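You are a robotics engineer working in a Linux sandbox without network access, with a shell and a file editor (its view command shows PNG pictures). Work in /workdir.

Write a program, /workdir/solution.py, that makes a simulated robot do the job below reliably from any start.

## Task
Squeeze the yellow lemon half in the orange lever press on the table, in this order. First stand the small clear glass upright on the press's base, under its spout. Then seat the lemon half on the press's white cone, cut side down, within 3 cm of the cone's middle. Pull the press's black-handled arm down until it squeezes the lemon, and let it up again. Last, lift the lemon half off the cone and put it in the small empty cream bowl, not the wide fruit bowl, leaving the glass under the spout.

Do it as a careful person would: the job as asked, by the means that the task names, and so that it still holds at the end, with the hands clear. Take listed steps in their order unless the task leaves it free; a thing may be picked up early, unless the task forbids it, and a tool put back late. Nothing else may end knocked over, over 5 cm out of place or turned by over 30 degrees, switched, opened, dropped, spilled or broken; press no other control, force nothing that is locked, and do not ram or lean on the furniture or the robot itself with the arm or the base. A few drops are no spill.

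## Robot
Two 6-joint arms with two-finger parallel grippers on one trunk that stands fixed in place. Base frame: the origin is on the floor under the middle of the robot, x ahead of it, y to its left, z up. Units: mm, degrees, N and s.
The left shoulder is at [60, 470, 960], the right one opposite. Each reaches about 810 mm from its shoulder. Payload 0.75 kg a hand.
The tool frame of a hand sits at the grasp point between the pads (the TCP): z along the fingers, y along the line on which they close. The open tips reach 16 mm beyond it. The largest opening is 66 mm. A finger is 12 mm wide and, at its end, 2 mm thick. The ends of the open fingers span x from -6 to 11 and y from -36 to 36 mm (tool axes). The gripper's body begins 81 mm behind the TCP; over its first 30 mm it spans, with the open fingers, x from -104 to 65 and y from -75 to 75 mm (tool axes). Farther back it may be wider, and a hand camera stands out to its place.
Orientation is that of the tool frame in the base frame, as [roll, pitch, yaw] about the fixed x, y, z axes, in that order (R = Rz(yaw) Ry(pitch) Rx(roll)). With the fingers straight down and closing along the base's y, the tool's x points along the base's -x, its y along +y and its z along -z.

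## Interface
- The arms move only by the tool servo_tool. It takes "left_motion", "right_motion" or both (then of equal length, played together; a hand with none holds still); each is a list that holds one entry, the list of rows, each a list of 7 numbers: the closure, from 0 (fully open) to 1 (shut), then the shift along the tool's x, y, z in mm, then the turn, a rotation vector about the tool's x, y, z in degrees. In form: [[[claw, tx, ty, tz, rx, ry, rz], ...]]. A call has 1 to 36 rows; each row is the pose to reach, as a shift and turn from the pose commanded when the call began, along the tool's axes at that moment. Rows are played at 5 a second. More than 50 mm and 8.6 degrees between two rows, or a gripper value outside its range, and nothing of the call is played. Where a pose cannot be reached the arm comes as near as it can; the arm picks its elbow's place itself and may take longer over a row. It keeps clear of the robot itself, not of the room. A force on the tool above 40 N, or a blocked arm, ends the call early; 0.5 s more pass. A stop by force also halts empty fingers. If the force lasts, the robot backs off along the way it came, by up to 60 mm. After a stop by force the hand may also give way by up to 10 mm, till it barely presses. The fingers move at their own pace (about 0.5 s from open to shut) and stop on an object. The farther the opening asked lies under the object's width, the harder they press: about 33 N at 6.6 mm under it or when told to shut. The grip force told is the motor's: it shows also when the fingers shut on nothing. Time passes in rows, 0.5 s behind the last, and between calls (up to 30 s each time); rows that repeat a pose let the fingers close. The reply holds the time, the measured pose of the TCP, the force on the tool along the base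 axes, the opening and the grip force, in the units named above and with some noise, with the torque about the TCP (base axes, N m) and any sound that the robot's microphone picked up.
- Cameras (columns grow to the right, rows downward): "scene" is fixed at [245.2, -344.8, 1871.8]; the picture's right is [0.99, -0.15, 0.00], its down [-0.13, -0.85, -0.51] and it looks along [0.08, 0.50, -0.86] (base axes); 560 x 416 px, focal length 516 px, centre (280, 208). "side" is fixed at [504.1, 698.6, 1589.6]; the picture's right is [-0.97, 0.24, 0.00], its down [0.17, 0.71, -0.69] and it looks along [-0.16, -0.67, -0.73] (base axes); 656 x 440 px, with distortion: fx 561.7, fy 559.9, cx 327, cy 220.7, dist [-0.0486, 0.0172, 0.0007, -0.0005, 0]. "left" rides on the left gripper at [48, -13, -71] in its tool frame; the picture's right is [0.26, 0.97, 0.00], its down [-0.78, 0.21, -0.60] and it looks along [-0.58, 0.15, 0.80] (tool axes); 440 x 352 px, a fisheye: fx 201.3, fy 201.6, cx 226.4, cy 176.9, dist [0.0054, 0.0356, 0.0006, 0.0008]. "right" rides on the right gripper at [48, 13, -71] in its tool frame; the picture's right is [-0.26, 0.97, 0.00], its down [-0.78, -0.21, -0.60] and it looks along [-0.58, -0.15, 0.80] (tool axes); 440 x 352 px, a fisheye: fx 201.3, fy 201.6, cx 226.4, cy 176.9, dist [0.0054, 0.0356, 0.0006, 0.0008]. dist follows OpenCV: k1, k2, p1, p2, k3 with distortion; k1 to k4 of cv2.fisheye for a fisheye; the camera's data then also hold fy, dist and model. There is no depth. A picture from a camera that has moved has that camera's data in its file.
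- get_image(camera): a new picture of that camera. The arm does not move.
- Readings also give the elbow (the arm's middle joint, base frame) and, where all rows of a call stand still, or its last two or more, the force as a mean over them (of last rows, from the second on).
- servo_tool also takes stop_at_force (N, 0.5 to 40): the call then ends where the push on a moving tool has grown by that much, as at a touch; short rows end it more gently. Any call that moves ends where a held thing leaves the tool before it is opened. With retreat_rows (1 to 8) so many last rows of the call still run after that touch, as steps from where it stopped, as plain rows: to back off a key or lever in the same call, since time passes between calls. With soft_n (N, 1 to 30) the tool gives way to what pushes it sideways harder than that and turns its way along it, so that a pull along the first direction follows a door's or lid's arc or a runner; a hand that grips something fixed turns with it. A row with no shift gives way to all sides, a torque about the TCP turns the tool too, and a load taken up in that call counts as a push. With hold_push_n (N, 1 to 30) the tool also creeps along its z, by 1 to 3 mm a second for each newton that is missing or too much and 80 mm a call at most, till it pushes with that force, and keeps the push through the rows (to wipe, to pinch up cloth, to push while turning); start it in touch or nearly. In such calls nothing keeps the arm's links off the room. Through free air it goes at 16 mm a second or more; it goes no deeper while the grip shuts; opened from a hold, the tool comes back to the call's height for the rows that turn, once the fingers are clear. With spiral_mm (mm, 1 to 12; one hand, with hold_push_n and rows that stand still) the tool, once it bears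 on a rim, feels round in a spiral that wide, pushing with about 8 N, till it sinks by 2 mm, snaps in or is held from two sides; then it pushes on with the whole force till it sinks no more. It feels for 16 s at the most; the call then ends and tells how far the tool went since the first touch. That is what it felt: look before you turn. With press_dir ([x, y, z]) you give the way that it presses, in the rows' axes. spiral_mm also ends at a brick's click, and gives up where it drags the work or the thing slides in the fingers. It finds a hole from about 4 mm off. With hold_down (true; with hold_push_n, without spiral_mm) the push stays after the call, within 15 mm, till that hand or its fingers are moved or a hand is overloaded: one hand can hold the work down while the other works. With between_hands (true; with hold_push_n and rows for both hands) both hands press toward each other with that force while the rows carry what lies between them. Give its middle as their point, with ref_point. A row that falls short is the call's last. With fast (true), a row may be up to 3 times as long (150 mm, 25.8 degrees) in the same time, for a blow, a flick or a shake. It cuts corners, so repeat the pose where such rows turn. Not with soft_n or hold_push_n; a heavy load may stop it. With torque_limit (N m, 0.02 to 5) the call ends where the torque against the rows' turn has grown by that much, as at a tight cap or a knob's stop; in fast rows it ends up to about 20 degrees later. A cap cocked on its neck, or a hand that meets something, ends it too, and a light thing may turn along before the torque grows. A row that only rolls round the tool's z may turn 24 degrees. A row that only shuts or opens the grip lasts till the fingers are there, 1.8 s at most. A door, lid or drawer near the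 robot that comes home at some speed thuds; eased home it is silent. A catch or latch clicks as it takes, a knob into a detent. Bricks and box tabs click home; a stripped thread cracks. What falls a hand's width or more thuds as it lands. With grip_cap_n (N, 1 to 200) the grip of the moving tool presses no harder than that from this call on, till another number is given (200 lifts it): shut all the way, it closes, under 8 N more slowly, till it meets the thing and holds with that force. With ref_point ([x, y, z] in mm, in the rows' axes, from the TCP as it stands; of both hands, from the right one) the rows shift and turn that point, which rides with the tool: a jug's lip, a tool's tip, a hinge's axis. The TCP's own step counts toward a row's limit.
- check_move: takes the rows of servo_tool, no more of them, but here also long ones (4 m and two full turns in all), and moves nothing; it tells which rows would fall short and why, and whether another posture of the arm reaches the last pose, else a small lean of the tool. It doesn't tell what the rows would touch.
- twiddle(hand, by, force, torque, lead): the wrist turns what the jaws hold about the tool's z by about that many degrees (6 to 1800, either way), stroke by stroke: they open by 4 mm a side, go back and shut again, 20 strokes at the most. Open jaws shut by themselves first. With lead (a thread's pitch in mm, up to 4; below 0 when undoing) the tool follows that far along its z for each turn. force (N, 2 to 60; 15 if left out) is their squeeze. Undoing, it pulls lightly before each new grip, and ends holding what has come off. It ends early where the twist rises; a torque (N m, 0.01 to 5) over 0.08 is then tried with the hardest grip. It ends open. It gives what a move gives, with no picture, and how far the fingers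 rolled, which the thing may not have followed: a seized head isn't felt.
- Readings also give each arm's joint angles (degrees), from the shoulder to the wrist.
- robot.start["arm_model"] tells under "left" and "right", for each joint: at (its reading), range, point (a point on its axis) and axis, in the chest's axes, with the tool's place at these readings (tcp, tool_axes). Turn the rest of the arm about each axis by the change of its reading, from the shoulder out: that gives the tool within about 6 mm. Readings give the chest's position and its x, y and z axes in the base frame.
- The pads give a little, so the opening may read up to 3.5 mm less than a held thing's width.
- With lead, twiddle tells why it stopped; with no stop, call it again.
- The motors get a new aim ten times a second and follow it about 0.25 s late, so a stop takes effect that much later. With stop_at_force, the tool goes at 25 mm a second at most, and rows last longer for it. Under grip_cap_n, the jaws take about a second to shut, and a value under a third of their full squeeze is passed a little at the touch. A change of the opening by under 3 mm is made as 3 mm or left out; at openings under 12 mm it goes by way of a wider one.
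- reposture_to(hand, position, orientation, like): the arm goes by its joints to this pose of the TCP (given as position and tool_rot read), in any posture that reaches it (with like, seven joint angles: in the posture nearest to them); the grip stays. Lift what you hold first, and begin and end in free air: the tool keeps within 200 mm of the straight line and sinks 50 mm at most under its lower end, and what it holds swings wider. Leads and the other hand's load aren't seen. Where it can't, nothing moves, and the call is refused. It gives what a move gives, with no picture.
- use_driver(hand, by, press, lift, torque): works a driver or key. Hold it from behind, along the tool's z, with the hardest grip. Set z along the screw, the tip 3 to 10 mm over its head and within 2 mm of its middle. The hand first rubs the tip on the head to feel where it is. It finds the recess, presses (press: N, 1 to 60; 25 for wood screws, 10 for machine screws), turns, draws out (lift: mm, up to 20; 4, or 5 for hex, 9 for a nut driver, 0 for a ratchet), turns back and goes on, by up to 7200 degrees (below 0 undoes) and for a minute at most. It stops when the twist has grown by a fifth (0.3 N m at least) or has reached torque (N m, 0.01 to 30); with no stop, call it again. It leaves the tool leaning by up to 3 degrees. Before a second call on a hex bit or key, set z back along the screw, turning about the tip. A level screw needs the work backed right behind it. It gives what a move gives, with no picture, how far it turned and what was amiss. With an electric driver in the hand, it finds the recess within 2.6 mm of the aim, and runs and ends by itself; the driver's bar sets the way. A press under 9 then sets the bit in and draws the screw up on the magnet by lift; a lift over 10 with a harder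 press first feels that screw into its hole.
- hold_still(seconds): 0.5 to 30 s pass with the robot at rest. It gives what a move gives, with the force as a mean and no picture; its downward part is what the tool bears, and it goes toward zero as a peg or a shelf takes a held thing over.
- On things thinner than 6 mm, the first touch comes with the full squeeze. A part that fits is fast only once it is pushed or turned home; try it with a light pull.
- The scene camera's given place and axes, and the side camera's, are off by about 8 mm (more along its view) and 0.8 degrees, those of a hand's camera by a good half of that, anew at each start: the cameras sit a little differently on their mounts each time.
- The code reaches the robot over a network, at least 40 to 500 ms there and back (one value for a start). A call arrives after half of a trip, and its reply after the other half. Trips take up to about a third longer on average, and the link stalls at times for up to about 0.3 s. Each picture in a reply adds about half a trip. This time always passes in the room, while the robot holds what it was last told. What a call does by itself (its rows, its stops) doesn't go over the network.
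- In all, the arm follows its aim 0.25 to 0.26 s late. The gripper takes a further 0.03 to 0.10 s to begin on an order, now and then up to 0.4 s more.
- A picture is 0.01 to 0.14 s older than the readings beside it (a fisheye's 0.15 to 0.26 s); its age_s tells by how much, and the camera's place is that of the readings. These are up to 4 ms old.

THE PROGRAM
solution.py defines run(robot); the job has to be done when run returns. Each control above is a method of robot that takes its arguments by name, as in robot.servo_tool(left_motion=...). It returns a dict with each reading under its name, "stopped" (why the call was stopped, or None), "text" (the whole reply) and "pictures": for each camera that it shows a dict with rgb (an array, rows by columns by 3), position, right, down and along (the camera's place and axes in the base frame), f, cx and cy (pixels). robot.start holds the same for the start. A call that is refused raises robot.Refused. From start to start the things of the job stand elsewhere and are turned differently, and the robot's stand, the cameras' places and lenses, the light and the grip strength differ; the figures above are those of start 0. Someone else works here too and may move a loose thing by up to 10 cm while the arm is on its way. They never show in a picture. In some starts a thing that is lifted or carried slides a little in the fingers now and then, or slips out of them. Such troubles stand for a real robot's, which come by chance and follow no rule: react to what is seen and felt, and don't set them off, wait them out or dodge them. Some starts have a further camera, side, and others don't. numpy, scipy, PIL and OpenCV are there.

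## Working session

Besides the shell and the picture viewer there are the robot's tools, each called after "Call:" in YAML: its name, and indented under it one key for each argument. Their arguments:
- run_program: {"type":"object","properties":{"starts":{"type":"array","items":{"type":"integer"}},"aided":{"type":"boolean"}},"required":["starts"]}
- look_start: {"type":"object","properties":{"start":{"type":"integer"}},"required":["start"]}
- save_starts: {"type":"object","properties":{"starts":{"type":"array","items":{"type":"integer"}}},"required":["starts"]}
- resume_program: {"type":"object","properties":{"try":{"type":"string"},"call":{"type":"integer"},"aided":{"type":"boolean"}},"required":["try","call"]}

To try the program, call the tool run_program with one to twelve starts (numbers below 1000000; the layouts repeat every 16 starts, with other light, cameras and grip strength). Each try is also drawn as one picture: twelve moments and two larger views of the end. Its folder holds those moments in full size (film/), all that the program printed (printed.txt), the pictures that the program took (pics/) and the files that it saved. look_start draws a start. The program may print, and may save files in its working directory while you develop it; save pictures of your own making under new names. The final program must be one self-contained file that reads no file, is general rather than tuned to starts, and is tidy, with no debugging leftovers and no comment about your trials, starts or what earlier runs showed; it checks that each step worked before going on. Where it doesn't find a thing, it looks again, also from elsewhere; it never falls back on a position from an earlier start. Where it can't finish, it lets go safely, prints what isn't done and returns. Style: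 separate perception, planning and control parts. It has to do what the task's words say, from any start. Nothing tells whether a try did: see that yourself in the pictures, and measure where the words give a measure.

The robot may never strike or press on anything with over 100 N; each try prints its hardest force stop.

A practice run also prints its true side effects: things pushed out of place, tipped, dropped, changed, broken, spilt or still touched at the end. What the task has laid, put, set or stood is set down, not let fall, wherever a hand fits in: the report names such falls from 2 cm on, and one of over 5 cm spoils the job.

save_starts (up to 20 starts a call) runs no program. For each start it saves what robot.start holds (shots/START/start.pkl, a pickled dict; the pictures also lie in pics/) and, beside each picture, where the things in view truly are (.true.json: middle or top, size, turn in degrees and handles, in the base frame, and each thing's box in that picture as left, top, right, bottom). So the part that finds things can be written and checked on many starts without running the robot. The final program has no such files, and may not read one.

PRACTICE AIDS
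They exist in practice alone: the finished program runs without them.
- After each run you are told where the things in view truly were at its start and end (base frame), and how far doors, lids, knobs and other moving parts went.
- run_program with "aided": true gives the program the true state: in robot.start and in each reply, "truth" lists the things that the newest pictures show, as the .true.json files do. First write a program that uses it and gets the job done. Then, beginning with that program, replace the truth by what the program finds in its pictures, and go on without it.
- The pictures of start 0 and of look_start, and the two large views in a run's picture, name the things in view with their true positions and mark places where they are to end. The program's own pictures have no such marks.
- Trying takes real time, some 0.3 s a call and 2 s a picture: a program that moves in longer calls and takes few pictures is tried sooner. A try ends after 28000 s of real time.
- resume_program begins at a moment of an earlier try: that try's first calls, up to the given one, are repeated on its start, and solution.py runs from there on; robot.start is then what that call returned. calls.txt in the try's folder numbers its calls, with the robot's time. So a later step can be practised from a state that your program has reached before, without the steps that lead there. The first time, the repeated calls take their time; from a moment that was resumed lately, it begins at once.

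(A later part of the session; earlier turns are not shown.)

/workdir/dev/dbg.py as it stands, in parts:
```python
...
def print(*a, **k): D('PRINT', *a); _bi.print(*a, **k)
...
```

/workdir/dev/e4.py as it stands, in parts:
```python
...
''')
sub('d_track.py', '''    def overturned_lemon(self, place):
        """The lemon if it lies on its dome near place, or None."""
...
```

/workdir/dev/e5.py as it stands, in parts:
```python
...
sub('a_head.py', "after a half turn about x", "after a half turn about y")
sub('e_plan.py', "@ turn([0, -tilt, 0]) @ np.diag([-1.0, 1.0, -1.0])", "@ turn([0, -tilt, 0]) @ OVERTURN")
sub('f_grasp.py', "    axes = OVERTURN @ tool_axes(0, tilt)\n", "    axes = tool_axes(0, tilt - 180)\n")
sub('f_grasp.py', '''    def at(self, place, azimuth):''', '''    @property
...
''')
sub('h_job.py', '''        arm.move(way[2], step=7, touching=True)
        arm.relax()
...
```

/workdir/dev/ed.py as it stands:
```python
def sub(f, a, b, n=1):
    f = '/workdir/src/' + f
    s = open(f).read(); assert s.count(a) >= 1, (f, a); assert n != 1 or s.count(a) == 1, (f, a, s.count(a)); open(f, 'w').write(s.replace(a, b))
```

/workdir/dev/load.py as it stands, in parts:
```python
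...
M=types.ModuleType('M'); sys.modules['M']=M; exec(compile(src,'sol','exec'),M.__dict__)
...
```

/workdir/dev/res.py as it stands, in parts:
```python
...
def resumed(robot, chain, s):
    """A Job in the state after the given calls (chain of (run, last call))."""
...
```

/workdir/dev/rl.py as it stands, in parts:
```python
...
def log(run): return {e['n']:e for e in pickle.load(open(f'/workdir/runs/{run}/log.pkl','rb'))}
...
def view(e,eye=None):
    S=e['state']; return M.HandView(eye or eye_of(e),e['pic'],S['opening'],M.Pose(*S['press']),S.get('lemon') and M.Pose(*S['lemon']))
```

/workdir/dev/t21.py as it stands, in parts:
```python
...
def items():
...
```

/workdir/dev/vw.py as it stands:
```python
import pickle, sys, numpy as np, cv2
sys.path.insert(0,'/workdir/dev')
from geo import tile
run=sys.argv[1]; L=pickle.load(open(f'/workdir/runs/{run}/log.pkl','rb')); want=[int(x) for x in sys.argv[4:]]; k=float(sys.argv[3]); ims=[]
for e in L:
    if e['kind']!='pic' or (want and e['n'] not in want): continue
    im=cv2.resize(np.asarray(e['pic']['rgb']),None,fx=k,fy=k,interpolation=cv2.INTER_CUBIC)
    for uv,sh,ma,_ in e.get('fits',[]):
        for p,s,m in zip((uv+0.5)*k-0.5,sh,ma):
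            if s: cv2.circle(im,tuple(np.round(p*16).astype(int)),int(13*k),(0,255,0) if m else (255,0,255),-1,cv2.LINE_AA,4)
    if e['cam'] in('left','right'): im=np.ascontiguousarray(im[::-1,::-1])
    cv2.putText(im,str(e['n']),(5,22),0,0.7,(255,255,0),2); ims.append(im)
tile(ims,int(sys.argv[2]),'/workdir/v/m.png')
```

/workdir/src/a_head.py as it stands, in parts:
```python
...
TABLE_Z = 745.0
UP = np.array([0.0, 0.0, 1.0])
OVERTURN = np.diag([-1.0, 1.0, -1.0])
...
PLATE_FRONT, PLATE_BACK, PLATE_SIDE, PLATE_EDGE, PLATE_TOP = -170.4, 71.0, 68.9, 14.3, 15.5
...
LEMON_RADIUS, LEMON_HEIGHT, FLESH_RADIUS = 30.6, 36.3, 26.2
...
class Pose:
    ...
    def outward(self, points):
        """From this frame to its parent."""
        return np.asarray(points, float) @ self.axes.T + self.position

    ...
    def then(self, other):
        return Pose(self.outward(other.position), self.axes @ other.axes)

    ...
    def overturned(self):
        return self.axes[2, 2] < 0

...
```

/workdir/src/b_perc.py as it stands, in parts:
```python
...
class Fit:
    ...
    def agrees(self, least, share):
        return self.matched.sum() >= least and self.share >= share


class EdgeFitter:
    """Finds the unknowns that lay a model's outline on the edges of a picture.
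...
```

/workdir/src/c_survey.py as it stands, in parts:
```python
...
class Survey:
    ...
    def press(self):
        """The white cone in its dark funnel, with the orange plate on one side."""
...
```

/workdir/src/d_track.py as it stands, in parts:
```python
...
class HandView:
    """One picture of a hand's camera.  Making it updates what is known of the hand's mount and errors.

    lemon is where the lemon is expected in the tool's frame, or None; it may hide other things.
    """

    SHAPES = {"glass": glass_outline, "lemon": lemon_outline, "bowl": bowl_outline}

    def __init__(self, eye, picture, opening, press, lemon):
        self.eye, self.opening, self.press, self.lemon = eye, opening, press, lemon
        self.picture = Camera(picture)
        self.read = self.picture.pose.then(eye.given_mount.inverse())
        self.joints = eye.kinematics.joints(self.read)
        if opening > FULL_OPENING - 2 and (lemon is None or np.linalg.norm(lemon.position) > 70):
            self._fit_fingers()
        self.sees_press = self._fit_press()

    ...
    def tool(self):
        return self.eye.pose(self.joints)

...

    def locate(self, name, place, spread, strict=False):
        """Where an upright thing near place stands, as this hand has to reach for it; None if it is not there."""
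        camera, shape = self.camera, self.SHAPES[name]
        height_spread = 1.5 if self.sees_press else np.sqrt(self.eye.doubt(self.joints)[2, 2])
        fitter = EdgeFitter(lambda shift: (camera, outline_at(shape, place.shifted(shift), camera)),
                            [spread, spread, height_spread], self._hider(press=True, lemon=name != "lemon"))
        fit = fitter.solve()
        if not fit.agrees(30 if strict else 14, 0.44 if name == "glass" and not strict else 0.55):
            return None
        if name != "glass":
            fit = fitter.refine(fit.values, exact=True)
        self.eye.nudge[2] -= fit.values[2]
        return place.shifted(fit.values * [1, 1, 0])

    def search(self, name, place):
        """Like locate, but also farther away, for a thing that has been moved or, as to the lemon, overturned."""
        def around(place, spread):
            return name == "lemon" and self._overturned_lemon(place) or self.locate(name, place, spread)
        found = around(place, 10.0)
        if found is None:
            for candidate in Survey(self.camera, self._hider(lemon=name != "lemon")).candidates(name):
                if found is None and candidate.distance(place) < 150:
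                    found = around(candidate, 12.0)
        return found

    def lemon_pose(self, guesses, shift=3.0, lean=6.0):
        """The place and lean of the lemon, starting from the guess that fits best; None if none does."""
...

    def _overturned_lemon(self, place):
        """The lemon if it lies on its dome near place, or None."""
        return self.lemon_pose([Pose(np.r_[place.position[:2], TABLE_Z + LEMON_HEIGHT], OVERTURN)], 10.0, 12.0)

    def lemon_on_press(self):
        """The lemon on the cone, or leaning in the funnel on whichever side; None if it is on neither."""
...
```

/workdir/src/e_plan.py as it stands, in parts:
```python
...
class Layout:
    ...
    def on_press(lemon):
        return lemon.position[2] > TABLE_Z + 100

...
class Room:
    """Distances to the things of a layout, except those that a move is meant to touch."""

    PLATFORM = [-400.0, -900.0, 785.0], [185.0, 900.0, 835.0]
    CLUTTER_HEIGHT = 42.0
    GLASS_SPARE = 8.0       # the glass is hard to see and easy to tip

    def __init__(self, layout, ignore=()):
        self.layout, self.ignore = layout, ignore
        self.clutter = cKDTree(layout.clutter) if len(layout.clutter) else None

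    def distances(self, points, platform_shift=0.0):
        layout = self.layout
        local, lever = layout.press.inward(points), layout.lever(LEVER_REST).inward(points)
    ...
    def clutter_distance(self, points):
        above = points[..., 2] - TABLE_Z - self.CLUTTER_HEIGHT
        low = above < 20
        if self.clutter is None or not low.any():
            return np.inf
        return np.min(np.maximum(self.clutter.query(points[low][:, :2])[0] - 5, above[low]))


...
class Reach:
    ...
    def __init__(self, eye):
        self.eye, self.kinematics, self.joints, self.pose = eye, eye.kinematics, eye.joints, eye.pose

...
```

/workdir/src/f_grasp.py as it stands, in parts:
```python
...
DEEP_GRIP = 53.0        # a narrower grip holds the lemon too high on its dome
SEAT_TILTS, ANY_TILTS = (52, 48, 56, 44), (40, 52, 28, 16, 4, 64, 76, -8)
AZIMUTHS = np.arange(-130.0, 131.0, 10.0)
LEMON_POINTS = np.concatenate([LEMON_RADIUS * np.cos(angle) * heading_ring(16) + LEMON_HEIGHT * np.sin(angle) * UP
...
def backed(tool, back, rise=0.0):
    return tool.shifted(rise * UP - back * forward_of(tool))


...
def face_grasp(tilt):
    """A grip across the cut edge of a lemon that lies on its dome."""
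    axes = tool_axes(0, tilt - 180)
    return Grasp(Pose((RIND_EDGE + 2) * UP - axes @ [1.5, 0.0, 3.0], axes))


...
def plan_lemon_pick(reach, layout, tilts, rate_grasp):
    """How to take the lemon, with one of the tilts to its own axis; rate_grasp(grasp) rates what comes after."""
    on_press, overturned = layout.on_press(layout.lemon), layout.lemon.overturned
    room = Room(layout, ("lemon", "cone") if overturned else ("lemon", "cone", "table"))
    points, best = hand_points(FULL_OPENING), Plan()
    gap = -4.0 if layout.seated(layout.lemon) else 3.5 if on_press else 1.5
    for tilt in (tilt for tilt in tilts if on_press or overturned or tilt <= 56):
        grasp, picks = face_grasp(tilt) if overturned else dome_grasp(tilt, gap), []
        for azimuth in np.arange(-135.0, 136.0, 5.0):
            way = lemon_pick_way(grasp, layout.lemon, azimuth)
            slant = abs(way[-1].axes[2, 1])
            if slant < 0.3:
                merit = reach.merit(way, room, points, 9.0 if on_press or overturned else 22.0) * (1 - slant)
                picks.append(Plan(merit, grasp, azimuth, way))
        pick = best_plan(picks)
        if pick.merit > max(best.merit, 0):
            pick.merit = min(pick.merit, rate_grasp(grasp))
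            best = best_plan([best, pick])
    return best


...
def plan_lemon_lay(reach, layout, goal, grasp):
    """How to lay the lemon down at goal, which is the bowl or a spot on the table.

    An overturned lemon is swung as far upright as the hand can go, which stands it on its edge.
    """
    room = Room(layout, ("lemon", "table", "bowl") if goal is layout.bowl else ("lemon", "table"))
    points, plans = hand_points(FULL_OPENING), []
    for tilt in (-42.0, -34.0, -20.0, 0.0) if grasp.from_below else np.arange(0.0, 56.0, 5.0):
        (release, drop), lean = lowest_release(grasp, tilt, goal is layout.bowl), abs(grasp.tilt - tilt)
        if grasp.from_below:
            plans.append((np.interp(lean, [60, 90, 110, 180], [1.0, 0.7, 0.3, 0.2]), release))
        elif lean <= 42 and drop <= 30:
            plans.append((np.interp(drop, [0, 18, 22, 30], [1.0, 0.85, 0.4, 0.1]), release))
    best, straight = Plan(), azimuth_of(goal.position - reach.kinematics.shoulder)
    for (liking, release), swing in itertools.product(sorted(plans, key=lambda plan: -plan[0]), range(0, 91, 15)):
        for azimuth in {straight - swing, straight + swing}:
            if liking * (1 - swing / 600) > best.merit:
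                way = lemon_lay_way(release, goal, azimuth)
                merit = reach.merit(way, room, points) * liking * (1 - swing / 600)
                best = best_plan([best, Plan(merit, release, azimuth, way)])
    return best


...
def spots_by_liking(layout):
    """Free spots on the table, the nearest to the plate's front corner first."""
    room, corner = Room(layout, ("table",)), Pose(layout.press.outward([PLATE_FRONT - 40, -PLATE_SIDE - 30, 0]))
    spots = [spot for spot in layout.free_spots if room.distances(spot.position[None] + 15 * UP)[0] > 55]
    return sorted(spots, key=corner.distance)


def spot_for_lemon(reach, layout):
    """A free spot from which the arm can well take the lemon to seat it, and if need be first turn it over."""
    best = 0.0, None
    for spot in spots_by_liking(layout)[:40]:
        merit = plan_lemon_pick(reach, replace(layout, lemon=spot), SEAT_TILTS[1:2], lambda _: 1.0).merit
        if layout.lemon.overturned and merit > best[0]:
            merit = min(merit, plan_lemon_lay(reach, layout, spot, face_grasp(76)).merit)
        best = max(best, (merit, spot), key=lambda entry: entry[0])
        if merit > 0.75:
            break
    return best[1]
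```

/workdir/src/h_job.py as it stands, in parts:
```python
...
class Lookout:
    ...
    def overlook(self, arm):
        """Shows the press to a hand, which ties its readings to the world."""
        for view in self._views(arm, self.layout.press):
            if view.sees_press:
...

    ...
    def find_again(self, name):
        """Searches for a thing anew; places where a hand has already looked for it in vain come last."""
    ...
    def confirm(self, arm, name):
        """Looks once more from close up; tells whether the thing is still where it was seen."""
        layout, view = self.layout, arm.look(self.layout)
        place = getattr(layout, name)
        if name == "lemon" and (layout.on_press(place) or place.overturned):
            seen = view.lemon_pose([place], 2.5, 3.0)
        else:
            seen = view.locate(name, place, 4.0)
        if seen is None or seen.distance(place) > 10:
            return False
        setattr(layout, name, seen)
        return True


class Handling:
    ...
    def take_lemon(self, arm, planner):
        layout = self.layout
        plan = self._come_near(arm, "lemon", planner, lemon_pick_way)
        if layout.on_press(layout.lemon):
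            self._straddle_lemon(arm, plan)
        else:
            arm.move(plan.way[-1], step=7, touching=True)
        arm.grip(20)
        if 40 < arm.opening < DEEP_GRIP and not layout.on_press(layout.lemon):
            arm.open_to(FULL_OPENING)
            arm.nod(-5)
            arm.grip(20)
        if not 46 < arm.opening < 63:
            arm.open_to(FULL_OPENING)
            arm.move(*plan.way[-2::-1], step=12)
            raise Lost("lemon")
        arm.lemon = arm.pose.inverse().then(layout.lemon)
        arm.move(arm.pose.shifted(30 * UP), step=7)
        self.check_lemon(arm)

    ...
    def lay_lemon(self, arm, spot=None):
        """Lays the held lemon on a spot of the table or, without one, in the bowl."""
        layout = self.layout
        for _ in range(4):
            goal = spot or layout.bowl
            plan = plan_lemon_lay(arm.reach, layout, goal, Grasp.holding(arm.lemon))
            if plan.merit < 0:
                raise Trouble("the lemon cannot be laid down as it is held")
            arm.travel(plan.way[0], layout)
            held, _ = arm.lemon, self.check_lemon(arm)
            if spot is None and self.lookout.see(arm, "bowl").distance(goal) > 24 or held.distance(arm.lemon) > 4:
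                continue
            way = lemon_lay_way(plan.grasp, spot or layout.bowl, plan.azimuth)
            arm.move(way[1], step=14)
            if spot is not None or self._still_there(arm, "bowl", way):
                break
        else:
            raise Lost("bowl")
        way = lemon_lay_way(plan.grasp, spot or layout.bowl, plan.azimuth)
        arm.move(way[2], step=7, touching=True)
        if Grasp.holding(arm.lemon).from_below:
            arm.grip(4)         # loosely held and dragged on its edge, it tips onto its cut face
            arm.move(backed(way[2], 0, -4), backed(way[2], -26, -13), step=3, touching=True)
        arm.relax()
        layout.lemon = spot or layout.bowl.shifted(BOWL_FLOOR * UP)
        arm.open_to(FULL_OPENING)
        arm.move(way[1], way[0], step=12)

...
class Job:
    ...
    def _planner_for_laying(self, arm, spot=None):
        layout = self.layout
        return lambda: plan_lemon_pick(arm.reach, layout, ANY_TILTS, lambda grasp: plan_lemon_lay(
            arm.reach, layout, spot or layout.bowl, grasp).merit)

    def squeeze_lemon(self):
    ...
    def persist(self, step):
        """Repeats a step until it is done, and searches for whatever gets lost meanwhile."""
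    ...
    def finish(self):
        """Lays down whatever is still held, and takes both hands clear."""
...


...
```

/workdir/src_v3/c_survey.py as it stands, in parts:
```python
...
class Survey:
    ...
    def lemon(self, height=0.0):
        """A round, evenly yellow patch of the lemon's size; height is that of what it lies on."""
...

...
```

```bash
cd /workdir; cut -c1-200 runs/023_start3/dbg.txt | sed -n '/#37 /,$p' | grep -v -E "view press|travel" | awk '/^PLAN/{last=$0; next} {if(last){print last; last=""} print}' | head -70; python3 dev/vw.py 023_start3 3 1.1 17 24 28
```

```text
  #37 t=358.8 l lay_lemon.move r18 p=[241.3, 165.4, 891.4] F=[6.0, -15.4, -5.4] w=66.1 gf=0.1  
     lemon_pose x1 63/70 held [-88.8  93.7  71.5] lean f/l [ 8.2 10.1] vs cone f/l/u [  62.5 -214.4 -175.9] | true [333.0, 128.0, 763.0] tilt 168 err [1.3 0.1 2.8]
END _shift_lemon None press [549.9 130.4 745. ] glass [432.9 132.4 760.5] lemon [324.8 134.5 783.4] bowl [367.9 319.  745. ]
END bowl_lemon False press [549.9 130.4 745. ] glass [432.9 132.4 760.5] lemon [324.8 134.5 783.4] bowl [367.9 319.  745. ]
STEP bowl_lemon
STEP _shift_lemon
PLAN plan_lemon_pick 0.58 tilt -116 y 0 az -70
     lemon_pose x1 113/119 held [ 16.   14.3 102.9] lean f/l [-11.4  -2.4] vs cone f/l/u [ -75.6  213.9 -178.7] | true [333.0, 128.0, 763.0] tilt 168 err [-2.9 -0.9 -0. ]
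  #42 t=383.2 l _come_near.move r7 p=[315.3, 82.9, 785.2] F=[7.7, -25.9, -9.0] w=66.1 gf=0.0  
     lemon_pose x1 23/53 None | true [333.0, 128.0, 763.0] tilt 168
  #44 t=386.2 l _still_there.move r7 p=[300.1, 48.2, 846.2] F=[-8.7, 30.6, 2.8] w=66.1 gf=0.1  
     lemon_pose x1 115/119 held [  5.9   3.  102.8] lean f/l [-11.4  -2.5] vs cone f/l/u [ -75.3  214.3 -178.8] | true [333.0, 128.0, 763.0] tilt 168 err [-3.2 -0.3 -0.1]
  #46 t=389.6 l _still_there.move r7 p=[312.3, 84.1, 785.8] F=[8.1, -26.3, -8.8] w=66.1 gf=0.0  
  #47 t=391.8 l take_lemon.move r7 p=[326.6, 117.6, 776.3] F=[7.5, -22.3, -8.4] w=66.1 gf=0.0  
  #48 t=394.1 l take_lemon.grip r6 p=[327.1, 118.6, 776.4] F=[6.7, -18.1, -3.1] w=56.3 gf=18.9  
  #49 t=396.1 l take_lemon.move r6 p=[328.4, 118.4, 805.7] F=[7.7, -18.0, -9.5] w=56.3 gf=18.2  
     lemon_pose x1 12/46 None | true [336.0, 129.0, 792.0] tilt 168
     lemon_pose x1 12/45 None | true [336.0, 129.0, 792.0] tilt 168
PLAN plan_lemon_lay 0.57 tilt -20 y -1 az -14
     lemon_pose x1 45/45 held [-3.6  0.1  0.6] lean f/l [-81.6  -0.1] vs cone f/l/u [-138.2  108.2  -40.9] | true [447.0, 266.0, 903.0] tilt 98 err [-0.7 -0.6  1.7]
  #54 t=410.3 l lay_lemon.move r11 p=[535.0, 343.9, 842.6] F=[-24.7, 5.6, -0.8] w=55.8 gf=16.5  
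  #55 t=413.4 l lay_lemon.move r11 p=[534.1, 344.1, 793.3] F=[-1.3, -3.5, 22.8] w=55.6 gf=15.7  
  #56 t=415.5 l lay_lemon.grip r6 p=[533.6, 342.4, 786.9] F=[0.7, -4.5, 15.9] w=56.9 gf=5.4  
  #57 t=419.8 l lay_lemon.move r17 p=[561.0, 335.9, 775.0] F=[-32.0, 5.0, 15.4] w=56.9 gf=5.0  
  #58 t=421.0 l lay_lemon.relax r1 p=[563.0, 335.5, 780.3] F=[-10.7, 2.7, 0.9] w=57.1 gf=5.9  
  #59 t=422.6 l lay_lemon.open_to r3 p=[562.7, 331.6, 783.1] F=[3.2, -2.9, 3.3] w=65.7 gf=0.0  
  #60 t=427.1 l lay_lemon.move r18 p=[466.8, 261.8, 902.3] F=[20.0, -9.6, -2.8] w=66.1 gf=0.0  
     lemon_pose x1 60/62 held [-58.8  98.2 102.2] lean f/l [10.3  7.5] vs cone f/l/u [-101.2  212.4 -170.6] | true [518.0, 356.0, 763.0] tilt 168 err [-4.  -0.1  8.1]
END _shift_lemon None press [549.9 130.4 745. ] glass [432.9 132.4 760.5] lemon [500.1 359.7 788.7] bowl [367.9 319.  745. ]
END bowl_lemon False press [549.9 130.4 745. ] glass [432.9 132.4 760.5] lemon [500.1 359.7 788.7] bowl [367.9 319.  745. ]
STEP bowl_lemon
STEP _shift_lemon
PLAN plan_lemon_pick 0.68 tilt -128 y 0 az 125
     lemon_pose x1 105/117 held [ -3.3  -9.6 103.6] lean f/l [-1.9 10.9] vs cone f/l/u [-162.6 -169.4 -177.5] | true [518.0, 356.0, 763.0] tilt 168 err [-0.6 -0.6  1.2]
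  #65 t=444.4 l _come_near.move r7 p=[537.5, 387.8, 785.8] F=[5.6, 1.8, 4.4] w=66.1 gf=0.0  
     lemon_pose x1 17/52 None | true [518.0, 356.0, 763.0] tilt 168
  #67 t=447.6 l _still_there.move r7 p=[560.2, 417.5, 845.6] F=[-26.1, -5.1, 2.2] w=66.1 gf=0.1  
     lemon_pose x1 103/117 held [  2.7 -15.  100.3] lean f/l [-1.9 11. ] vs cone f/l/u [-165.9 -169.  -177.8] | true [518.0, 356.0, 763.0] tilt 168 err [0.1 1.5 0.9]
  #69 t=450.9 l _still_there.move r7 p=[536.0, 385.7, 785.9] F=[5.9, 1.5, 3.3] w=66.1 gf=0.2  
  #70 t=453.1 l take_lemon.move r7 p=[515.2, 361.3, 776.7] F=[21.2, 1.1, -9.3] w=66.1 gf=0.1  
  #71 t=455.4 l take_lemon.grip r6 p=[515.3, 360.6, 777.2] F=[13.7, 0.4, -2.1] w=57.6 gf=19.0  
  #72 t=457.4 l take_lemon.move r6 p=[515.3, 360.8, 809.4] F=[19.9, 0.2, -9.5] w=57.6 gf=18.7  
     lemon_pose x1 39/47 held [-3.6  0.8  6.6] lean f/l [-13.3   9.4] vs cone f/l/u [-161.2 -171.  -146.7] | true [518.0, 355.0, 795.0] tilt 168 err [-0.2  1.4  0.1]
PLAN plan_lemon_lay 0.78 tilt -42 y -1 az -99
     lemon_pose x1 45/46 held [-2.4  0.5  3.4] lean f/l [-83.9  -0.2] vs cone f/l/u [  10.3 -317.5  -42.2] | true [246.0, 183.0, 905.0] tilt 84 err [-1.2 -0.5 -0.4]
  #76 t=469.8 l lay_lemon.move r10 p=[320.9, 94.4, 842.4] F=[-11.2, 23.4, 0.6] w=57.4 gf=19.0  
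  #77 t=472.7 l lay_lemon.move r10 p=[321.0, 90.2, 779.0] F=[-9.3, 20.6, 4.9] w=57.4 gf=18.6  
  #78 t=474.8 l lay_lemon.grip r6 p=[320.6, 88.6, 778.1] F=[-7.6, 18.6, 4.2] w=59.0 gf=5.4  
  #79 t=478.1 l lay_lemon.move r12 p=[317.2, 65.5, 767.4] F=[-10.8, 27.0, 4.4] w=58.7 gf=4.3  
  #80 t=479.1 l lay_lemon.relax r1 p=[318.3, 65.4, 768.4] F=[-7.8, 16.6, 1.0] w=58.7 gf=4.6  
  #81 t=481.0 l lay_lemon.open_to r3 p=[319.0, 64.3, 769.6] F=[-5.6, 13.5, 1.8] w=66.1 gf=0.0  
  #82 t=485.5 l lay_lemon.move r18 p=[233.5, 146.9, 901.6] F=[6.0, -16.7, -3.8] w=66.1 gf=0.1  
     lemon_pose x1 6/79 None | true [327.0, 68.0, 763.0] tilt 0
     locate lemon 51/55 shift=[  0.3 -46.9   1.3] -> [318.2  71.  745. ] | true [327.0, 68.0, 763.0] tilt 0 err [-2.5  0.2  0. ]
END _shift_lemon None press [549.9 130.4 745. ] glass [432.9 132.4 760.5] lemon [318.2  71.  745. ] bowl [367.9 319.  745. ]
END bowl_lemon False press [549.9 130.4 745. ] glass [432.9 132.4 760.5] lemon [318.2  71.  745. ] bowl [367.9 319.  745. ]
STEP bowl_lemon
PLAN plan_lemon_pick 0.89 tilt 28 y 0 az 40
     lemon_pose x1 59/107 None | true [327.0, 68.0, 763.0] tilt 0
     locate lemon 55/56 shift=[ 0.9 -1.   0.8] -> [319.1  70.  745. ] | true [327.0, 68.0, 763.0] tilt 0 err [-1.6 -0.9  0. ]
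  #87 t=502.8 l _come_near.move r6 p=[302.9, 38.8, 797.6] F=[1.0, -6.2, 4.3] w=66.1 gf=0.0  
     locate lemon 52/54 shift=[-0.2 -0.2 -0.1] -> [318.9  69.8 745. ] | true [327.0, 68.0, 763.0] tilt 0 err [-1.8 -1.1  0. ]
  #89 t=506.1 l take_lemon.move r7 p=[318.1, 55.9, 767.1] F=[1.0, -5.1, 4.1] w=66.1 gf=0.0  
  #90 t=508.6 l take_lemon.grip r6 p=[318.6, 56.4, 766.6] F=[1.0, -4.7, 5.8] w=55.3 gf=19.1  
  #91 t=510.6 l take_lemon.move r6 p=[318.5, 57.5, 798.3] F=[1.3, -1.3, -8.8] w=55.3 gf=18.8  
     lemon_pose x1 47/50 held [10.3  1.1 18.2] lean f/l [-0.8  0.9] vs cone f/l/u [-214.5  106.2 -156.7] | true [327.0, 69.0, 795.0] tilt 0 err [-2.9 -0.  -0.7]
PLAN plan_lemon_lay 0.89 tilt 5 y -1 az -26
     lemon_pose x1 46/49 held [10.5  0.8 18. ] lean f/l [22.3  1.9] vs cone f/l/u [-290.    -6.6  -40.3] | true [295.0, 248.0, 910.0] tilt 22 err [ 1.4 -0.3  0.3]
     locate bowl 18/18 shift=[-2.4 -1.8 -0.2] -> [365.5 317.2 745. ] | true [376.0, 316.0, 771.0] tilt 0 err [-0.9 -2.3 -0.3]
  #96 t=521.0 l lay_lemon.move r10 p=[375.8, 308.0, 859.4] F=[-11.5, 3.9, 2.7] w=55.3 gf=18.6  
```

View /workdir/v/m.png

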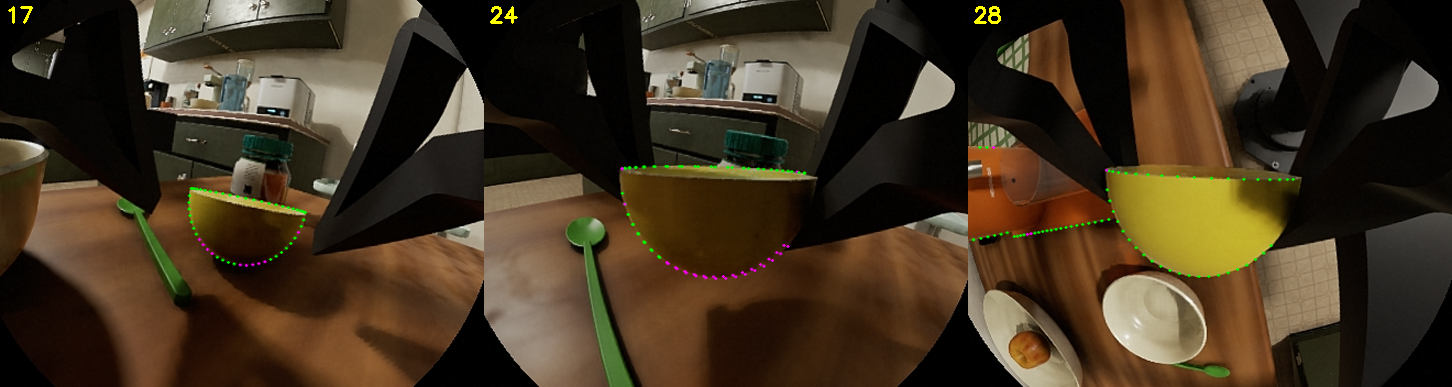

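```bash
cd /workdir/dev; cat > e6.py <<'EOF'
from ed import sub
sub('e_plan.py', '''    CLUTTER_HEIGHT = 42.0
''', '''    LOW_CLUTTER, TALL_CLUTTER = 42.0, 80.0
''')
sub('e_plan.py', '''    def __init__(self, layout, ignore=()):
        self.layout, self.ignore = layout, ignore
''', '''    def __init__(self, layout, ignore=(), wary=False):
        self.layout, self.ignore = layout, ignore
        self.clutter_height = self.TALL_CLUTTER if wary else self.LOW_CLUTTER
''')
sub('e_plan.py', "TABLE_Z - self.CLUTTER_HEIGHT", "TABLE_Z - self.clutter_height")
sub('f_grasp.py', '''    room = Room(layout, ("lemon", "cone") if overturned else ("lemon", "cone", "table"))
''', '''    room = Room(layout, ("lemon", "cone") if overturned else ("lemon", "cone", "table"), wary=overturned)
''')
sub('f_grasp.py', '''if goal is layout.bowl else ("lemon", "table"))
''', '''if goal is layout.bowl else ("lemon", "table"), grasp.from_below)
''')
sub('f_grasp.py', "np.interp(lean, [60, 90, 110, 180], [1.0, 0.7, 0.3, 0.2])", "np.interp(lean, [70, 86, 98, 180], [1.0, 0.6, 0.25, 0.15])")
sub('f_grasp.py', '''plan_lemon_lay(reach, layout, spot, face_grasp(76))''', '''plan_lemon_lay(reach, layout, spot, face_grasp(66))''')
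sub('f_grasp.py', '''    room, corner = Room(layout, ("table",)), Pose(layout.press.outward([PLATE_FRONT - 40, -PLATE_SIDE - 30, 0]))
''', '''    room, corner = Room(layout, ("table", "lemon")), Pose(layout.press.outward([PLATE_FRONT - 40, -PLATE_SIDE - 30, 0]))
''')
sub('f_grasp.py', "ANY_TILTS = (52, 48, 56, 44), (40, 52, 28, 16, 4, 64, 76, -8)", "ANY_TILTS = (52, 48, 56, 44), (40, 52, 28, 16, 4, 64, 76, -8)\nFLIP_TILTS = (76, 70, 64, 58, 52, 40, 28, 16)")
sub('h_job.py', '''        return lambda: plan_lemon_pick(arm.reach, layout, ANY_TILTS, lambda grasp: plan_lemon_lay(
            arm.reach, layout, spot or layout.bowl, grasp).merit)
''', '''        tilts = FLIP_TILTS if layout.lemon.overturned else ANY_TILTS
        return lambda: plan_lemon_pick(arm.reach, layout, tilts, lambda grasp: plan_lemon_lay(
            arm.reach, layout, spot or layout.bowl, grasp).merit)
''')
sub('h_job.py', "DEEP_GRIP and not layout.on_press(layout.lemon):", "DEEP_GRIP and not (layout.on_press(layout.lemon) or layout.lemon.overturned):")
sub('h_job.py', "backed(way[2], 0, -4), backed(way[2], -26, -13)", "backed(way[2], 0, -5), backed(way[2], -32, -15)")
sub('h_job.py', "seen = view.lemon_pose([place], 2.5, 3.0)", "seen = view.lemon_pose([place], 2.5, 0.5 if place.overturned else 3.0)")
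EOF
PYTHONPATH=. python3 e6.py; cat > t45.py <<'EOF'
# shares of the overturned and the upright fit on logged views of the lemon on the table
from rl import *
import glob, sys
rows=[]
last=[]
o=M.EdgeFitter.solve
def s(self,*a,**k):
    f=o(self,*a,**k); last.append(f); return f
M.EdgeFitter.solve=s
for run in sorted(glob.glob('/workdir/runs/019*')+glob.glob('/workdir/runs/02[0-3]*')):
    run=run.split('/')[-1]; L=log(run)
    for n,e in L.items():
        if e['kind']!='pic' or 'state' not in e or not e['state']['lemon'] or e['state']['opening']<64: continue
        t=e['truth'].get('lemon half'); lp=M.Pose(*e['state']['lemon'])
        if not t or t['centre'][2]>766 or not 60<np.linalg.norm(lp.position)<190: continue
        v=view(e); place=v.tool.then(lp); place=M.Pose(np.r_[place.position[:2],745.])
        last.clear(); v._overturned_lemon(place); a=last[0]
        last.clear(); v.locate('lemon',place,10.); b=last[0]
        print(run,n,t['tilt'],f'over {a.matched.sum()}/{a.shown.sum()} {a.share:.2f} sc {a.score:.0f} | up {b.matched.sum()}/{b.shown.sum()} {b.share:.2f} sc {b.score:.0f}',flush=True)
EOF
python3 t45.py
```

```text
019_start110 5 0 over 0/15 0.00 sc -8 | up 0/0 0.00 sc 0
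019_start110 47 0 over 35/113 0.31 sc -8 | up 55/55 1.00 sc 55
019_start151 5 0 over 0/14 0.00 sc -7 | up 0/0 0.00 sc 0
019_start151 28 0 over 45/109 0.41 sc 9 | up 48/55 0.87 sc 44
019_start151 42 0 over 66/111 0.59 sc 39 | up 55/55 1.00 sc 55
019_start151 44 0 over 48/117 0.41 sc 12 | up 49/56 0.88 sc 45
019_start151 48 0 over 48/117 0.41 sc 11 | up 45/56 0.80 sc 39
019_start151 60 0 over 11/54 0.20 sc -14 | up 46/55 0.84 sc 41
019_start32 5 0 over 0/0 0.00 sc 0 | up 0/0 0.00 sc 0
019_start32 28 0 over 38/105 0.36 sc 0 | up 48/55 0.87 sc 44
019_start32 42 0 over 53/111 0.48 sc 20 | up 55/55 1.00 sc 55
019_start32 44 0 over 38/117 0.32 sc -6 | up 0/55 0.00 sc -28
019_start32 46 0 over 41/119 0.34 sc -5 | up 0/56 0.00 sc -28
019_start32 53 0 over 36/113 0.32 sc -7 | up 55/55 1.00 sc 55
019_start33 28 0 over 48/113 0.42 sc 9 | up 52/55 0.95 sc 50
019_start33 43 0 over 49/113 0.43 sc 10 | up 55/55 1.00 sc 54
019_start33 45 0 over 11/50 0.22 sc -10 | up 51/54 0.94 sc 49
019_start34 28 0 over 41/113 0.36 sc -1 | up 54/55 0.98 sc 52
019_start34 42 0 over 42/111 0.38 sc 2 | up 51/55 0.93 sc 49
019_start35 5 0 over 2/7 0.29 sc -1 | up 5/5 1.00 sc 5
019_start35 28 0 over 41/113 0.36 sc -1 | up 55/55 1.00 sc 55
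019_start36 5 0 over 0/0 0.00 sc 0 | up 0/0 0.00 sc 0
019_start36 28 0 over 28/117 0.24 sc -21 | up 42/42 1.00 sc 27
019_start36 30 0 over 49/113 0.43 sc 11 | up 55/55 1.00 sc 55
019_start37 27 0 over 41/113 0.36 sc 1 | up 55/55 1.00 sc 55
019_start38 31 0 over 38/113 0.34 sc -5 | up 52/54 0.96 sc 50
019_start40 5 0 over 0/0 0.00 sc 0 | up 0/0 0.00 sc 0
019_start40 27 0 over 47/113 0.42 sc 9 | up 53/55 0.96 sc 52
019_start41 27 0 over 48/113 0.42 sc 7 | up 52/55 0.95 sc 50
019_start43 5 0 over 0/0 0.00 sc 0 | up 0/0 0.00 sc 0
019_start43 49 0 over 46/113 0.41 sc 6 | up 55/55 1.00 sc 54
020_start3 11 168 over 104/117 0.89 sc 96 | up 15/55 0.27 sc -6
020_start3 13 168 over 101/117 0.86 sc 92 | up 20/55 0.36 sc 2
021_start3 11 168 over 104/115 0.90 sc 97 | up 29/55 0.53 sc 12
021_start3 14 168 over 106/117 0.91 sc 100 | up 22/55 0.40 sc 5
022_start3 11 168 over 110/115 0.96 sc 106 | up 33/54 0.61 sc 17
022_start3 14 168 over 104/117 0.89 sc 97 | up 23/55 0.42 sc 6
023_start3 11 168 over 106/115 0.92 sc 100 | up 28/55 0.51 sc 10
023_start3 15 168 over 98/117 0.84 sc 88 | up 16/56 0.29 sc -4
023_start3 38 168 over 71/73 0.97 sc 68 | up 24/34 0.71 sc 17
023_start3 41 168 over 86/119 0.72 sc 69 | up 9/55 0.16 sc -15
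023_start3 45 168 over 89/119 0.75 sc 74 | up 11/56 0.20 sc -13
023_start3 64 168 over 101/117 0.86 sc 92 | up 23/56 0.41 sc -1
023_start3 68 168 over 93/117 0.79 sc 81 | up 13/56 0.23 sc -10
023_start3 83 0 over 5/76 0.07 sc -32 | up 54/55 0.98 sc 42
023_start3 86 0 over 59/107 0.55 sc 30 | up 56/56 1.00 sc 56
```

```bash
cd /workdir/dev; cat > e7.py <<'EOF'
from ed import sub
sub('d_track.py', '''    def locate(self, name, place, spread, strict=False):
        """Where an upright thing near place stands, as this hand has to reach for it; None if it is not there."""
''', '''    def locate(self, name, place, spread, strict=False):
        """Where an upright thing near place stands, as this hand has to reach for it; None if it is not there."""
''')
sub('d_track.py', '''        if not fit.agrees(30 if strict else 14, 0.44 if name == "glass" and not strict else 0.55):
''', '''        if not fit.agrees(30 if strict else 14, self.SHARES[name][strict]):
''')
sub('d_track.py', '''    SHAPES = {"glass": glass_outline, "lemon": lemon_outline, "bowl": bowl_outline}
''', '''    SHAPES = {"glass": glass_outline, "lemon": lemon_outline, "bowl": bowl_outline}
    SHARES = {"glass": (0.44, 0.55), "lemon": (0.55, 0.78), "bowl": (0.55, 0.7)}    # of an outline: enough, and sure
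''')
sub('d_track.py', '''        """Like locate, but also farther away, for a thing that has been moved or, as to the lemon, overturned."""
        def around(place, spread):
            return name == "lemon" and self._overturned_lemon(place) or self.locate(name, place, spread)
''', '''        """Like locate, but also farther away, for a thing that has been moved, and for a lemon on its dome."""
        def around(spot, spread):
            if name != "lemon":
                return self.locate(name, spot, spread)
            on_dome = Pose(spot.position + LEMON_HEIGHT * UP, OVERTURN)
            return (self.locate(name, spot, spread, strict=True) or self.lemon_pose([on_dome], spread, 12.0)
                    or self.locate(name, spot, spread))
''')
sub('d_track.py', '''    def _overturned_lemon(self, place):
        """The lemon if it lies on its dome near place, or None."""
        return self.lemon_pose([Pose(np.r_[place.position[:2], TABLE_Z + LEMON_HEIGHT], OVERTURN)], 10.0, 12.0)

''', '')
EOF
PYTHONPATH=. python3 e7.py; cat > x21.py <<'EOF'
def run(robot):
    job = resumed(robot, [('014_start7', 61)], 7); arm, layout, H = job.left, job.layout, job.handling
    job.lookout.overlook(arm); layout.bowl = None; job.lookout.confirmed.clear()
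    job.lookout.find_again('bowl'); job.lookout.find_again('lemon')
    job.persist(job.seat_lemon); job.finish()
EOF
cd ..; grep -E "#(5[89]|6[0-3]) " runs/014_start7/dbg.txt | cut -c1-200; ./mk.sh dev/res.py dev/x21.py
```

```text
  #58 t=130.8 l park.travel r17 p=[301.5, 475.6, 1152.2] F=[1.0, -1.1, -8.6] w=48.4 gf=19.1  EXTRA stops so far: 1, the hardest at 40 N
  #59 picture scene
  #60 t=134.9 l seat_lemon.travel r20 p=[346.8, 458.5, 1114.7] F=[3.3, -1.1, 3.5] w=0.0 gf=0.1 STOP stopped in row 4 (left hand): the held thing left the tool; the commanded pose is now the measured o
  #61 t=136.5 l _recover.open_to r3 p=[346.8, 458.6, 1114.7] F=[0.7, -1.3, 0.6] w=65.8 gf=0.0  EXTRA stops so far: 1, the hardest at 40 N
  #62 t=139.2 l overlook.travel r10 p=[287.2, 315.8, 1036.2] F=[10.2, -4.6, 4.9] w=65.8 gf=0.0  EXTRA stops so far: 1, the hardest at 40 N
  #63 view press=True 113/120 bias=[-8.2 11.5 -2.3  0.8  2.1 -0.5] mount=[ 0.8 -1.6 -6.6] tool=[ 278.4  327.  1033.6]
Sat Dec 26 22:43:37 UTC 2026
```

Call:
resume_program:
  try: "014_start7"
  call: 61
  aided: true

```text
start 7: the program ran to its end; ended at 485 s after 138 calls; force stops 3, the hardest at 46 N; side effects: juice glass tipped; picture: runs/024_start7/film.png
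truly, at the start (base frame, mm): juice glass middle [408.0, 29.0, 790.0], turned -110.0 degrees; juice spout stand top [373.0, 200.0, 760.0], turned -90.0 degrees; lemon half middle [295.0, 44.0, 763.0], turned 69.0 degrees; citrus press middle [451.0, 200.0, 858.0], turned -90.0 degrees; citrus press arm middle [528.0, 200.0, 1098.0], turned to -0.0 degrees (shut 0.0, open 78.0); dessert bowl middle [339.0, 364.0, 771.0], turned 76.0 degrees; carrot baby food jar lid middle [330.0, 610.0, 808.0], turned -90.0 degrees; reamer cone middle [490.0, 200.0, 914.0], slid to -0.0 (shut 0.0, open 4.0); toddler spoon middle [330.0, 500.0, 748.0], turned 102.0 degrees; carrot baby food jar middle [330.0, 610.0, 778.0], turned -90.0 degrees
truly, at the end (base frame, mm): juice glass middle [378.0, 158.0, 792.0], turned 164.0 degrees; juice spout stand top [368.0, 180.0, 760.0], turned -83.0 degrees; lemon half middle [484.0, 193.0, 951.0], turned 55.0 degrees; citrus press middle [445.0, 189.0, 858.0], turned -83.0 degrees; citrus press arm middle [521.0, 198.0, 1098.0], turned to -0.0 degrees (shut 0.0, open 78.0); dessert bowl middle [340.0, 362.0, 771.0], turned 76.0 degrees; carrot baby food jar lid middle [326.0, 629.0, 808.0], turned -95.0 degrees; toddler spoon middle [330.0, 500.0, 748.0], turned 102.0 degrees; reamer cone middle [484.0, 194.0, 914.0], slid to -0.0 (shut 0.0, open 4.0); carrot baby food jar middle [326.0, 629.0, 778.0], turned -95.0 degrees
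truly, parts that move: citrus press arm turns from 0 (shut) to 78 (open) degrees: -0 at the start, -0 to -0 on the way, -0 at the end; reamer cone slides from 0 (shut) to 4 (open) mm: -0 at the start, -0 to -0 on the way, -0 at the end; high chair tray slides from 0 (shut) to 80 (open) mm: 0 at the start, 0 to 0 on the way, 0 at the end
seat_lemon: the lemon lies otherwise than planned
seat_lemon: the left arm was stopped: stopped in row 4 (left hand): the force on the tool passed its limit at 40 N (the readings are from after the stop); the commanded pose is now the measured one
seat_lemon: the left arm was stopped: stopped in row 6 (left hand): the force on the tool passed its limit at 46 N (the readings are from after the stop); the commanded pose is now the measured one
seat_lemon: the lemon lies otherwise than planned
seat_lemon: the lemon is not where it was
seat_lemon: the lemon lies otherwise than planned
cpu 105 calls 138
```

```bash
cd /workdir; cat > dev/sh.sh <<'EOF'
#!/bin/sh
# short log: sh.sh RUN [from-pattern]
cut -c1-${W:-185} /workdir/runs/$1/dbg.txt | sed -n "/${2:-#}/,\$p" | grep -v -E "view press|travel|^END" | sed 's/vs cone f.l.u \[[^]]*\]//; s/ F=\[[^,]*, [^,]*,/ Fz=[/' | awk '/^PLAN/{last=$0; next} {if(last){print last; last=""} print}'
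EOF
chmod +x dev/sh.sh; dev/sh.sh 024_start7 "STEP seat_lemon" | head -80
```

```text
STEP seat_lemon
PLAN plan_lemon_pick 0.53 tilt 44 y 0 az -100
     locate lemon 34/56 shift=[  8.7 -23.2   4.6] -> None | true [314.0, 438.0, 764.0] tilt 155
     lemon_pose x1 91/113 held [ 7.7 12.3 85.7] lean f/l [23.8 -6.2]  | true [314.0, 438.0, 764.0] tilt 155 err [2.  6.2 0.2]
PRINT seat_lemon: the lemon lies otherwise than planned
STEP seat_lemon
STEP _shift_lemon
PLAN plan_lemon_pick 0.20 tilt -140 y 0 az 70
     locate lemon 25/56 shift=[  2.8 -27.6   0.6] -> None | true [314.0, 438.0, 764.0] tilt 155
     lemon_pose x1 94/117 held [17.3 19.3 96.9] lean f/l [ 18.6 -16.6]  | true [314.0, 438.0, 764.0] tilt 155 err [-3.1  4.7  0.5]
  #14 t=175.8 l _come_near.move r7 p=[304.2, 483.6, 791.2] Fz=[ 32.8] w=65.8 gf=0.0  EXTRA stops so far: 1, the hardest at 40 N
     lemon_pose x1 89/117 held [-3.4  2.8 38.6] lean f/l [ 19.1 -16.2]  | true [314.0, 438.0, 764.0] tilt 155 err [-1.9  2.9  0.1]
  #16 t=177.8 l take_lemon.move r7 p=[306.2, 464.6, 788.6] Fz=[ 5.9] w=65.8 gf=0.0 STOP stopped in row 4 (left hand): the force on the tool passed its limit at 40 N (the readi
PRINT seat_lemon: the left arm was stopped: stopped in row 4 (left hand): the force on the tool passed its limit at 40 N (the readings are from after the stop); the commanded pose is no
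STEP seat_lemon
STEP _shift_lemon
PLAN plan_lemon_pick 0.20 tilt -140 y 0 az 75
     locate lemon 23/56 shift=[  7.1 -28.4   1.9] -> None | true [314.0, 438.0, 764.0] tilt 155
     lemon_pose x1 95/117 held [10.9 16.  97.7] lean f/l [ 19.4 -15.7]  | true [314.0, 438.0, 764.0] tilt 155 err [-2.   3.4  1.6]
  #19 t=189.1 l _come_near.move r6 p=[308.6, 504.9, 804.1] Fz=[ 3.6] w=65.8 gf=0.0 STOP stopped in row 6 (left hand): the force on the tool passed its limit at 46 N (the readi
PRINT seat_lemon: the left arm was stopped: stopped in row 6 (left hand): the force on the tool passed its limit at 46 N (the readings are from after the stop); the commanded pose is no
STEP seat_lemon
STEP _shift_lemon
PLAN plan_lemon_pick 0.20 tilt -140 y 0 az 75
     locate lemon 24/56 shift=[  7.1 -27.9   1.9] -> None | true [314.0, 438.0, 764.0] tilt 155
     lemon_pose x1 91/117 held [16.1 22.4 97.2] lean f/l [ 19.8 -15.4]  | true [314.0, 438.0, 764.0] tilt 155 err [-2.2  2.3  2.1]
  #22 t=203.5 l _come_near.move r7 p=[296.6, 488.8, 776.9] Fz=[ 3.9] w=65.8 gf=0.0  EXTRA stops so far: 3, the hardest at 46 N
     lemon_pose x1 85/117 held [-21.4   6.2  36.2] lean f/l [ 19.6 -15.8]  | true [314.0, 438.0, 764.0] tilt 155 err [-1.8  1.2  1.4]
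  #24 t=206.7 l take_lemon.move r8 p=[310.5, 450.1, 769.7] Fz=[ 2.3] w=65.8 gf=0.1  EXTRA stops so far: 3, the hardest at 46 N
  #25 t=209.0 l take_lemon.grip r6 p=[310.4, 449.6, 769.5] Fz=[ 2.9] w=52.8 gf=18.9  EXTRA stops so far: 3, the hardest at 46 N
  #26 t=210.8 l take_lemon.move r6 p=[313.4, 450.4, 800.1] Fz=[ -13.4] w=52.8 gf=18.8  EXTRA stops so far: 3, the hardest at 46 N
     lemon_pose x1 40/88 None | true [318.0, 439.0, 794.0] tilt 155
     lemon_pose x1 40/88 None | true [318.0, 439.0, 794.0] tilt 155
PLAN plan_lemon_lay 0.20 tilt -0 y -0 az -54
     lemon_pose x1 75/86 held [-5.7  0.6 -1. ] lean f/l [-42.7  -0.8]  | true [274.0, 27.0, 882.0] tilt 137 err [ 16.2 -31.5   0.7]
  #31 t=225.4 l lay_lemon.move r10 p=[377.9, 30.6, 838.9] Fz=[ 2.9] w=52.8 gf=17.8  EXTRA stops so far: 3, the hardest at 46 N
  #32 t=228.1 l lay_lemon.move r10 p=[379.7, 29.4, 779.1] Fz=[ 2.8] w=52.8 gf=18.0  EXTRA stops so far: 3, the hardest at 46 N
  #33 t=229.9 l lay_lemon.grip r6 p=[378.9, 30.2, 777.0] Fz=[ 4.2] w=54.3 gf=4.7  EXTRA stops so far: 3, the hardest at 46 N
  #34 t=233.6 l lay_lemon.move r15 p=[395.0, 6.0, 764.2] Fz=[ 4.8] w=53.5 gf=1.9  EXTRA stops so far: 3, the hardest at 46 N
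  #35 t=234.4 l lay_lemon.relax r1 p=[394.6, 5.2, 766.5] Fz=[ 0.1] w=53.5 gf=1.2  EXTRA stops so far: 3, the hardest at 46 N
  #36 t=235.8 l lay_lemon.open_to r3 p=[394.4, 5.4, 766.7] Fz=[ -0.1] w=66.0 gf=0.0  EXTRA stops so far: 3, the hardest at 46 N
  #37 t=240.3 l lay_lemon.move r19 p=[277.7, 12.6, 902.9] Fz=[ -2.1] w=66.0 gf=0.0  EXTRA stops so far: 3, the hardest at 46 N
     locate lemon 32/38 shift=[14.5 -2.3 -3.3] -> [380.5  43.7 745. ] | true [380.0, 40.0, 763.0] tilt 168 err [ 25.3 -18.1   0. ]
STEP seat_lemon
PLAN plan_lemon_pick 0.93 tilt 48 y 0 az -15
     locate lemon 30/55 shift=[ 7.5  1.2 -0.1] -> None | true [380.0, 40.0, 763.0] tilt 168
     lemon_pose x1 102/117 held [11.7  4.  78.4] lean f/l [  1.1 -11.7]  | true [380.0, 40.0, 763.0] tilt 168 err [  9.6 -18.6   4.3]
PRINT seat_lemon: the lemon lies otherwise than planned
STEP seat_lemon
STEP _shift_lemon
PLAN plan_lemon_pick 0.39 tilt -116 y 0 az -35
     locate lemon 15/57 shift=[21.  16.7  1.5] -> None | true [380.0, 40.0, 763.0] tilt 168
     lemon_pose x1 102/119 held [  9.1   5.5 103. ] lean f/l [-8.5 -6.5]  | true [380.0, 40.0, 763.0] tilt 168 err [ 11.  -16.    1.3]
  #43 t=264.8 l _come_near.move r7 p=[341.7, 11.3, 786.4] Fz=[ 4.0] w=66.0 gf=0.0  EXTRA stops so far: 3, the hardest at 46 N
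     lemon_pose x1 19/53 None | true [380.0, 40.0, 763.0] tilt 168
  #45 t=267.5 l _still_there.move r7 p=[312.1, -11.5, 842.2] Fz=[ -8.4] w=66.0 gf=0.1  EXTRA stops so far: 3, the hardest at 46 N
     locate lemon 13/56 shift=[16.9 16.8  1.2] -> None | true [380.0, 40.0, 763.0] tilt 168
     lemon_pose x1 70/119 None | true [380.0, 40.0, 763.0] tilt 168
     locate lemon 13/56 shift=[16.9 16.8  1.2] -> None | true [380.0, 40.0, 763.0] tilt 168
     locate lemon 13/56 shift=[-10.9   4.2   0.6] -> None | true [380.0, 40.0, 763.0] tilt 168
     lemon_pose x1 71/119 None | true [380.0, 40.0, 763.0] tilt 168
     locate lemon 13/56 shift=[-10.9   4.2   0.6] -> None | true [380.0, 40.0, 763.0] tilt 168
PRINT seat_lemon: the lemon is not where it was
STEP find_again lemon
     lemon_pose x1 0/55 None | true [380.0, 40.0, 763.0] tilt 168
     lemon_pose x24 3/56 None | true [380.0, 40.0, 763.0] tilt 168
     lemon_pose x1 1/55 None | true [380.0, 40.0, 763.0] tilt 168
     lemon_pose x24 5/56 None | true [380.0, 40.0, 763.0] tilt 168
     lemon_pose x1 0/55 None | true [380.0, 40.0, 763.0] tilt 168
     lemon_pose x24 0/55 None | true [380.0, 40.0, 763.0] tilt 168
  #54 picture scene
STEP seat_lemon
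PLAN plan_lemon_pick 0.86 tilt 44 y 0 az 20
     locate lemon 33/55 shift=[ 9.1  4.8 -0.1] -> None | true [380.0, 40.0, 763.0] tilt 168
     lemon_pose x1 100/117 held [17.6  0.6 81.7] lean f/l [-6.  -8.2]  | true [380.0, 40.0, 763.0] tilt 168 err [12.4 -8.5 -0.3]
PRINT seat_lemon: the lemon lies otherwise than planned
STEP seat_lemon
STEP _shift_lemon
PLAN plan_lemon_pick 0.48 tilt -128 y 0 az -25
     locate lemon 18/56 shift=[15.8  8.1  0.1] -> None | true [380.0, 40.0, 763.0] tilt 168
```

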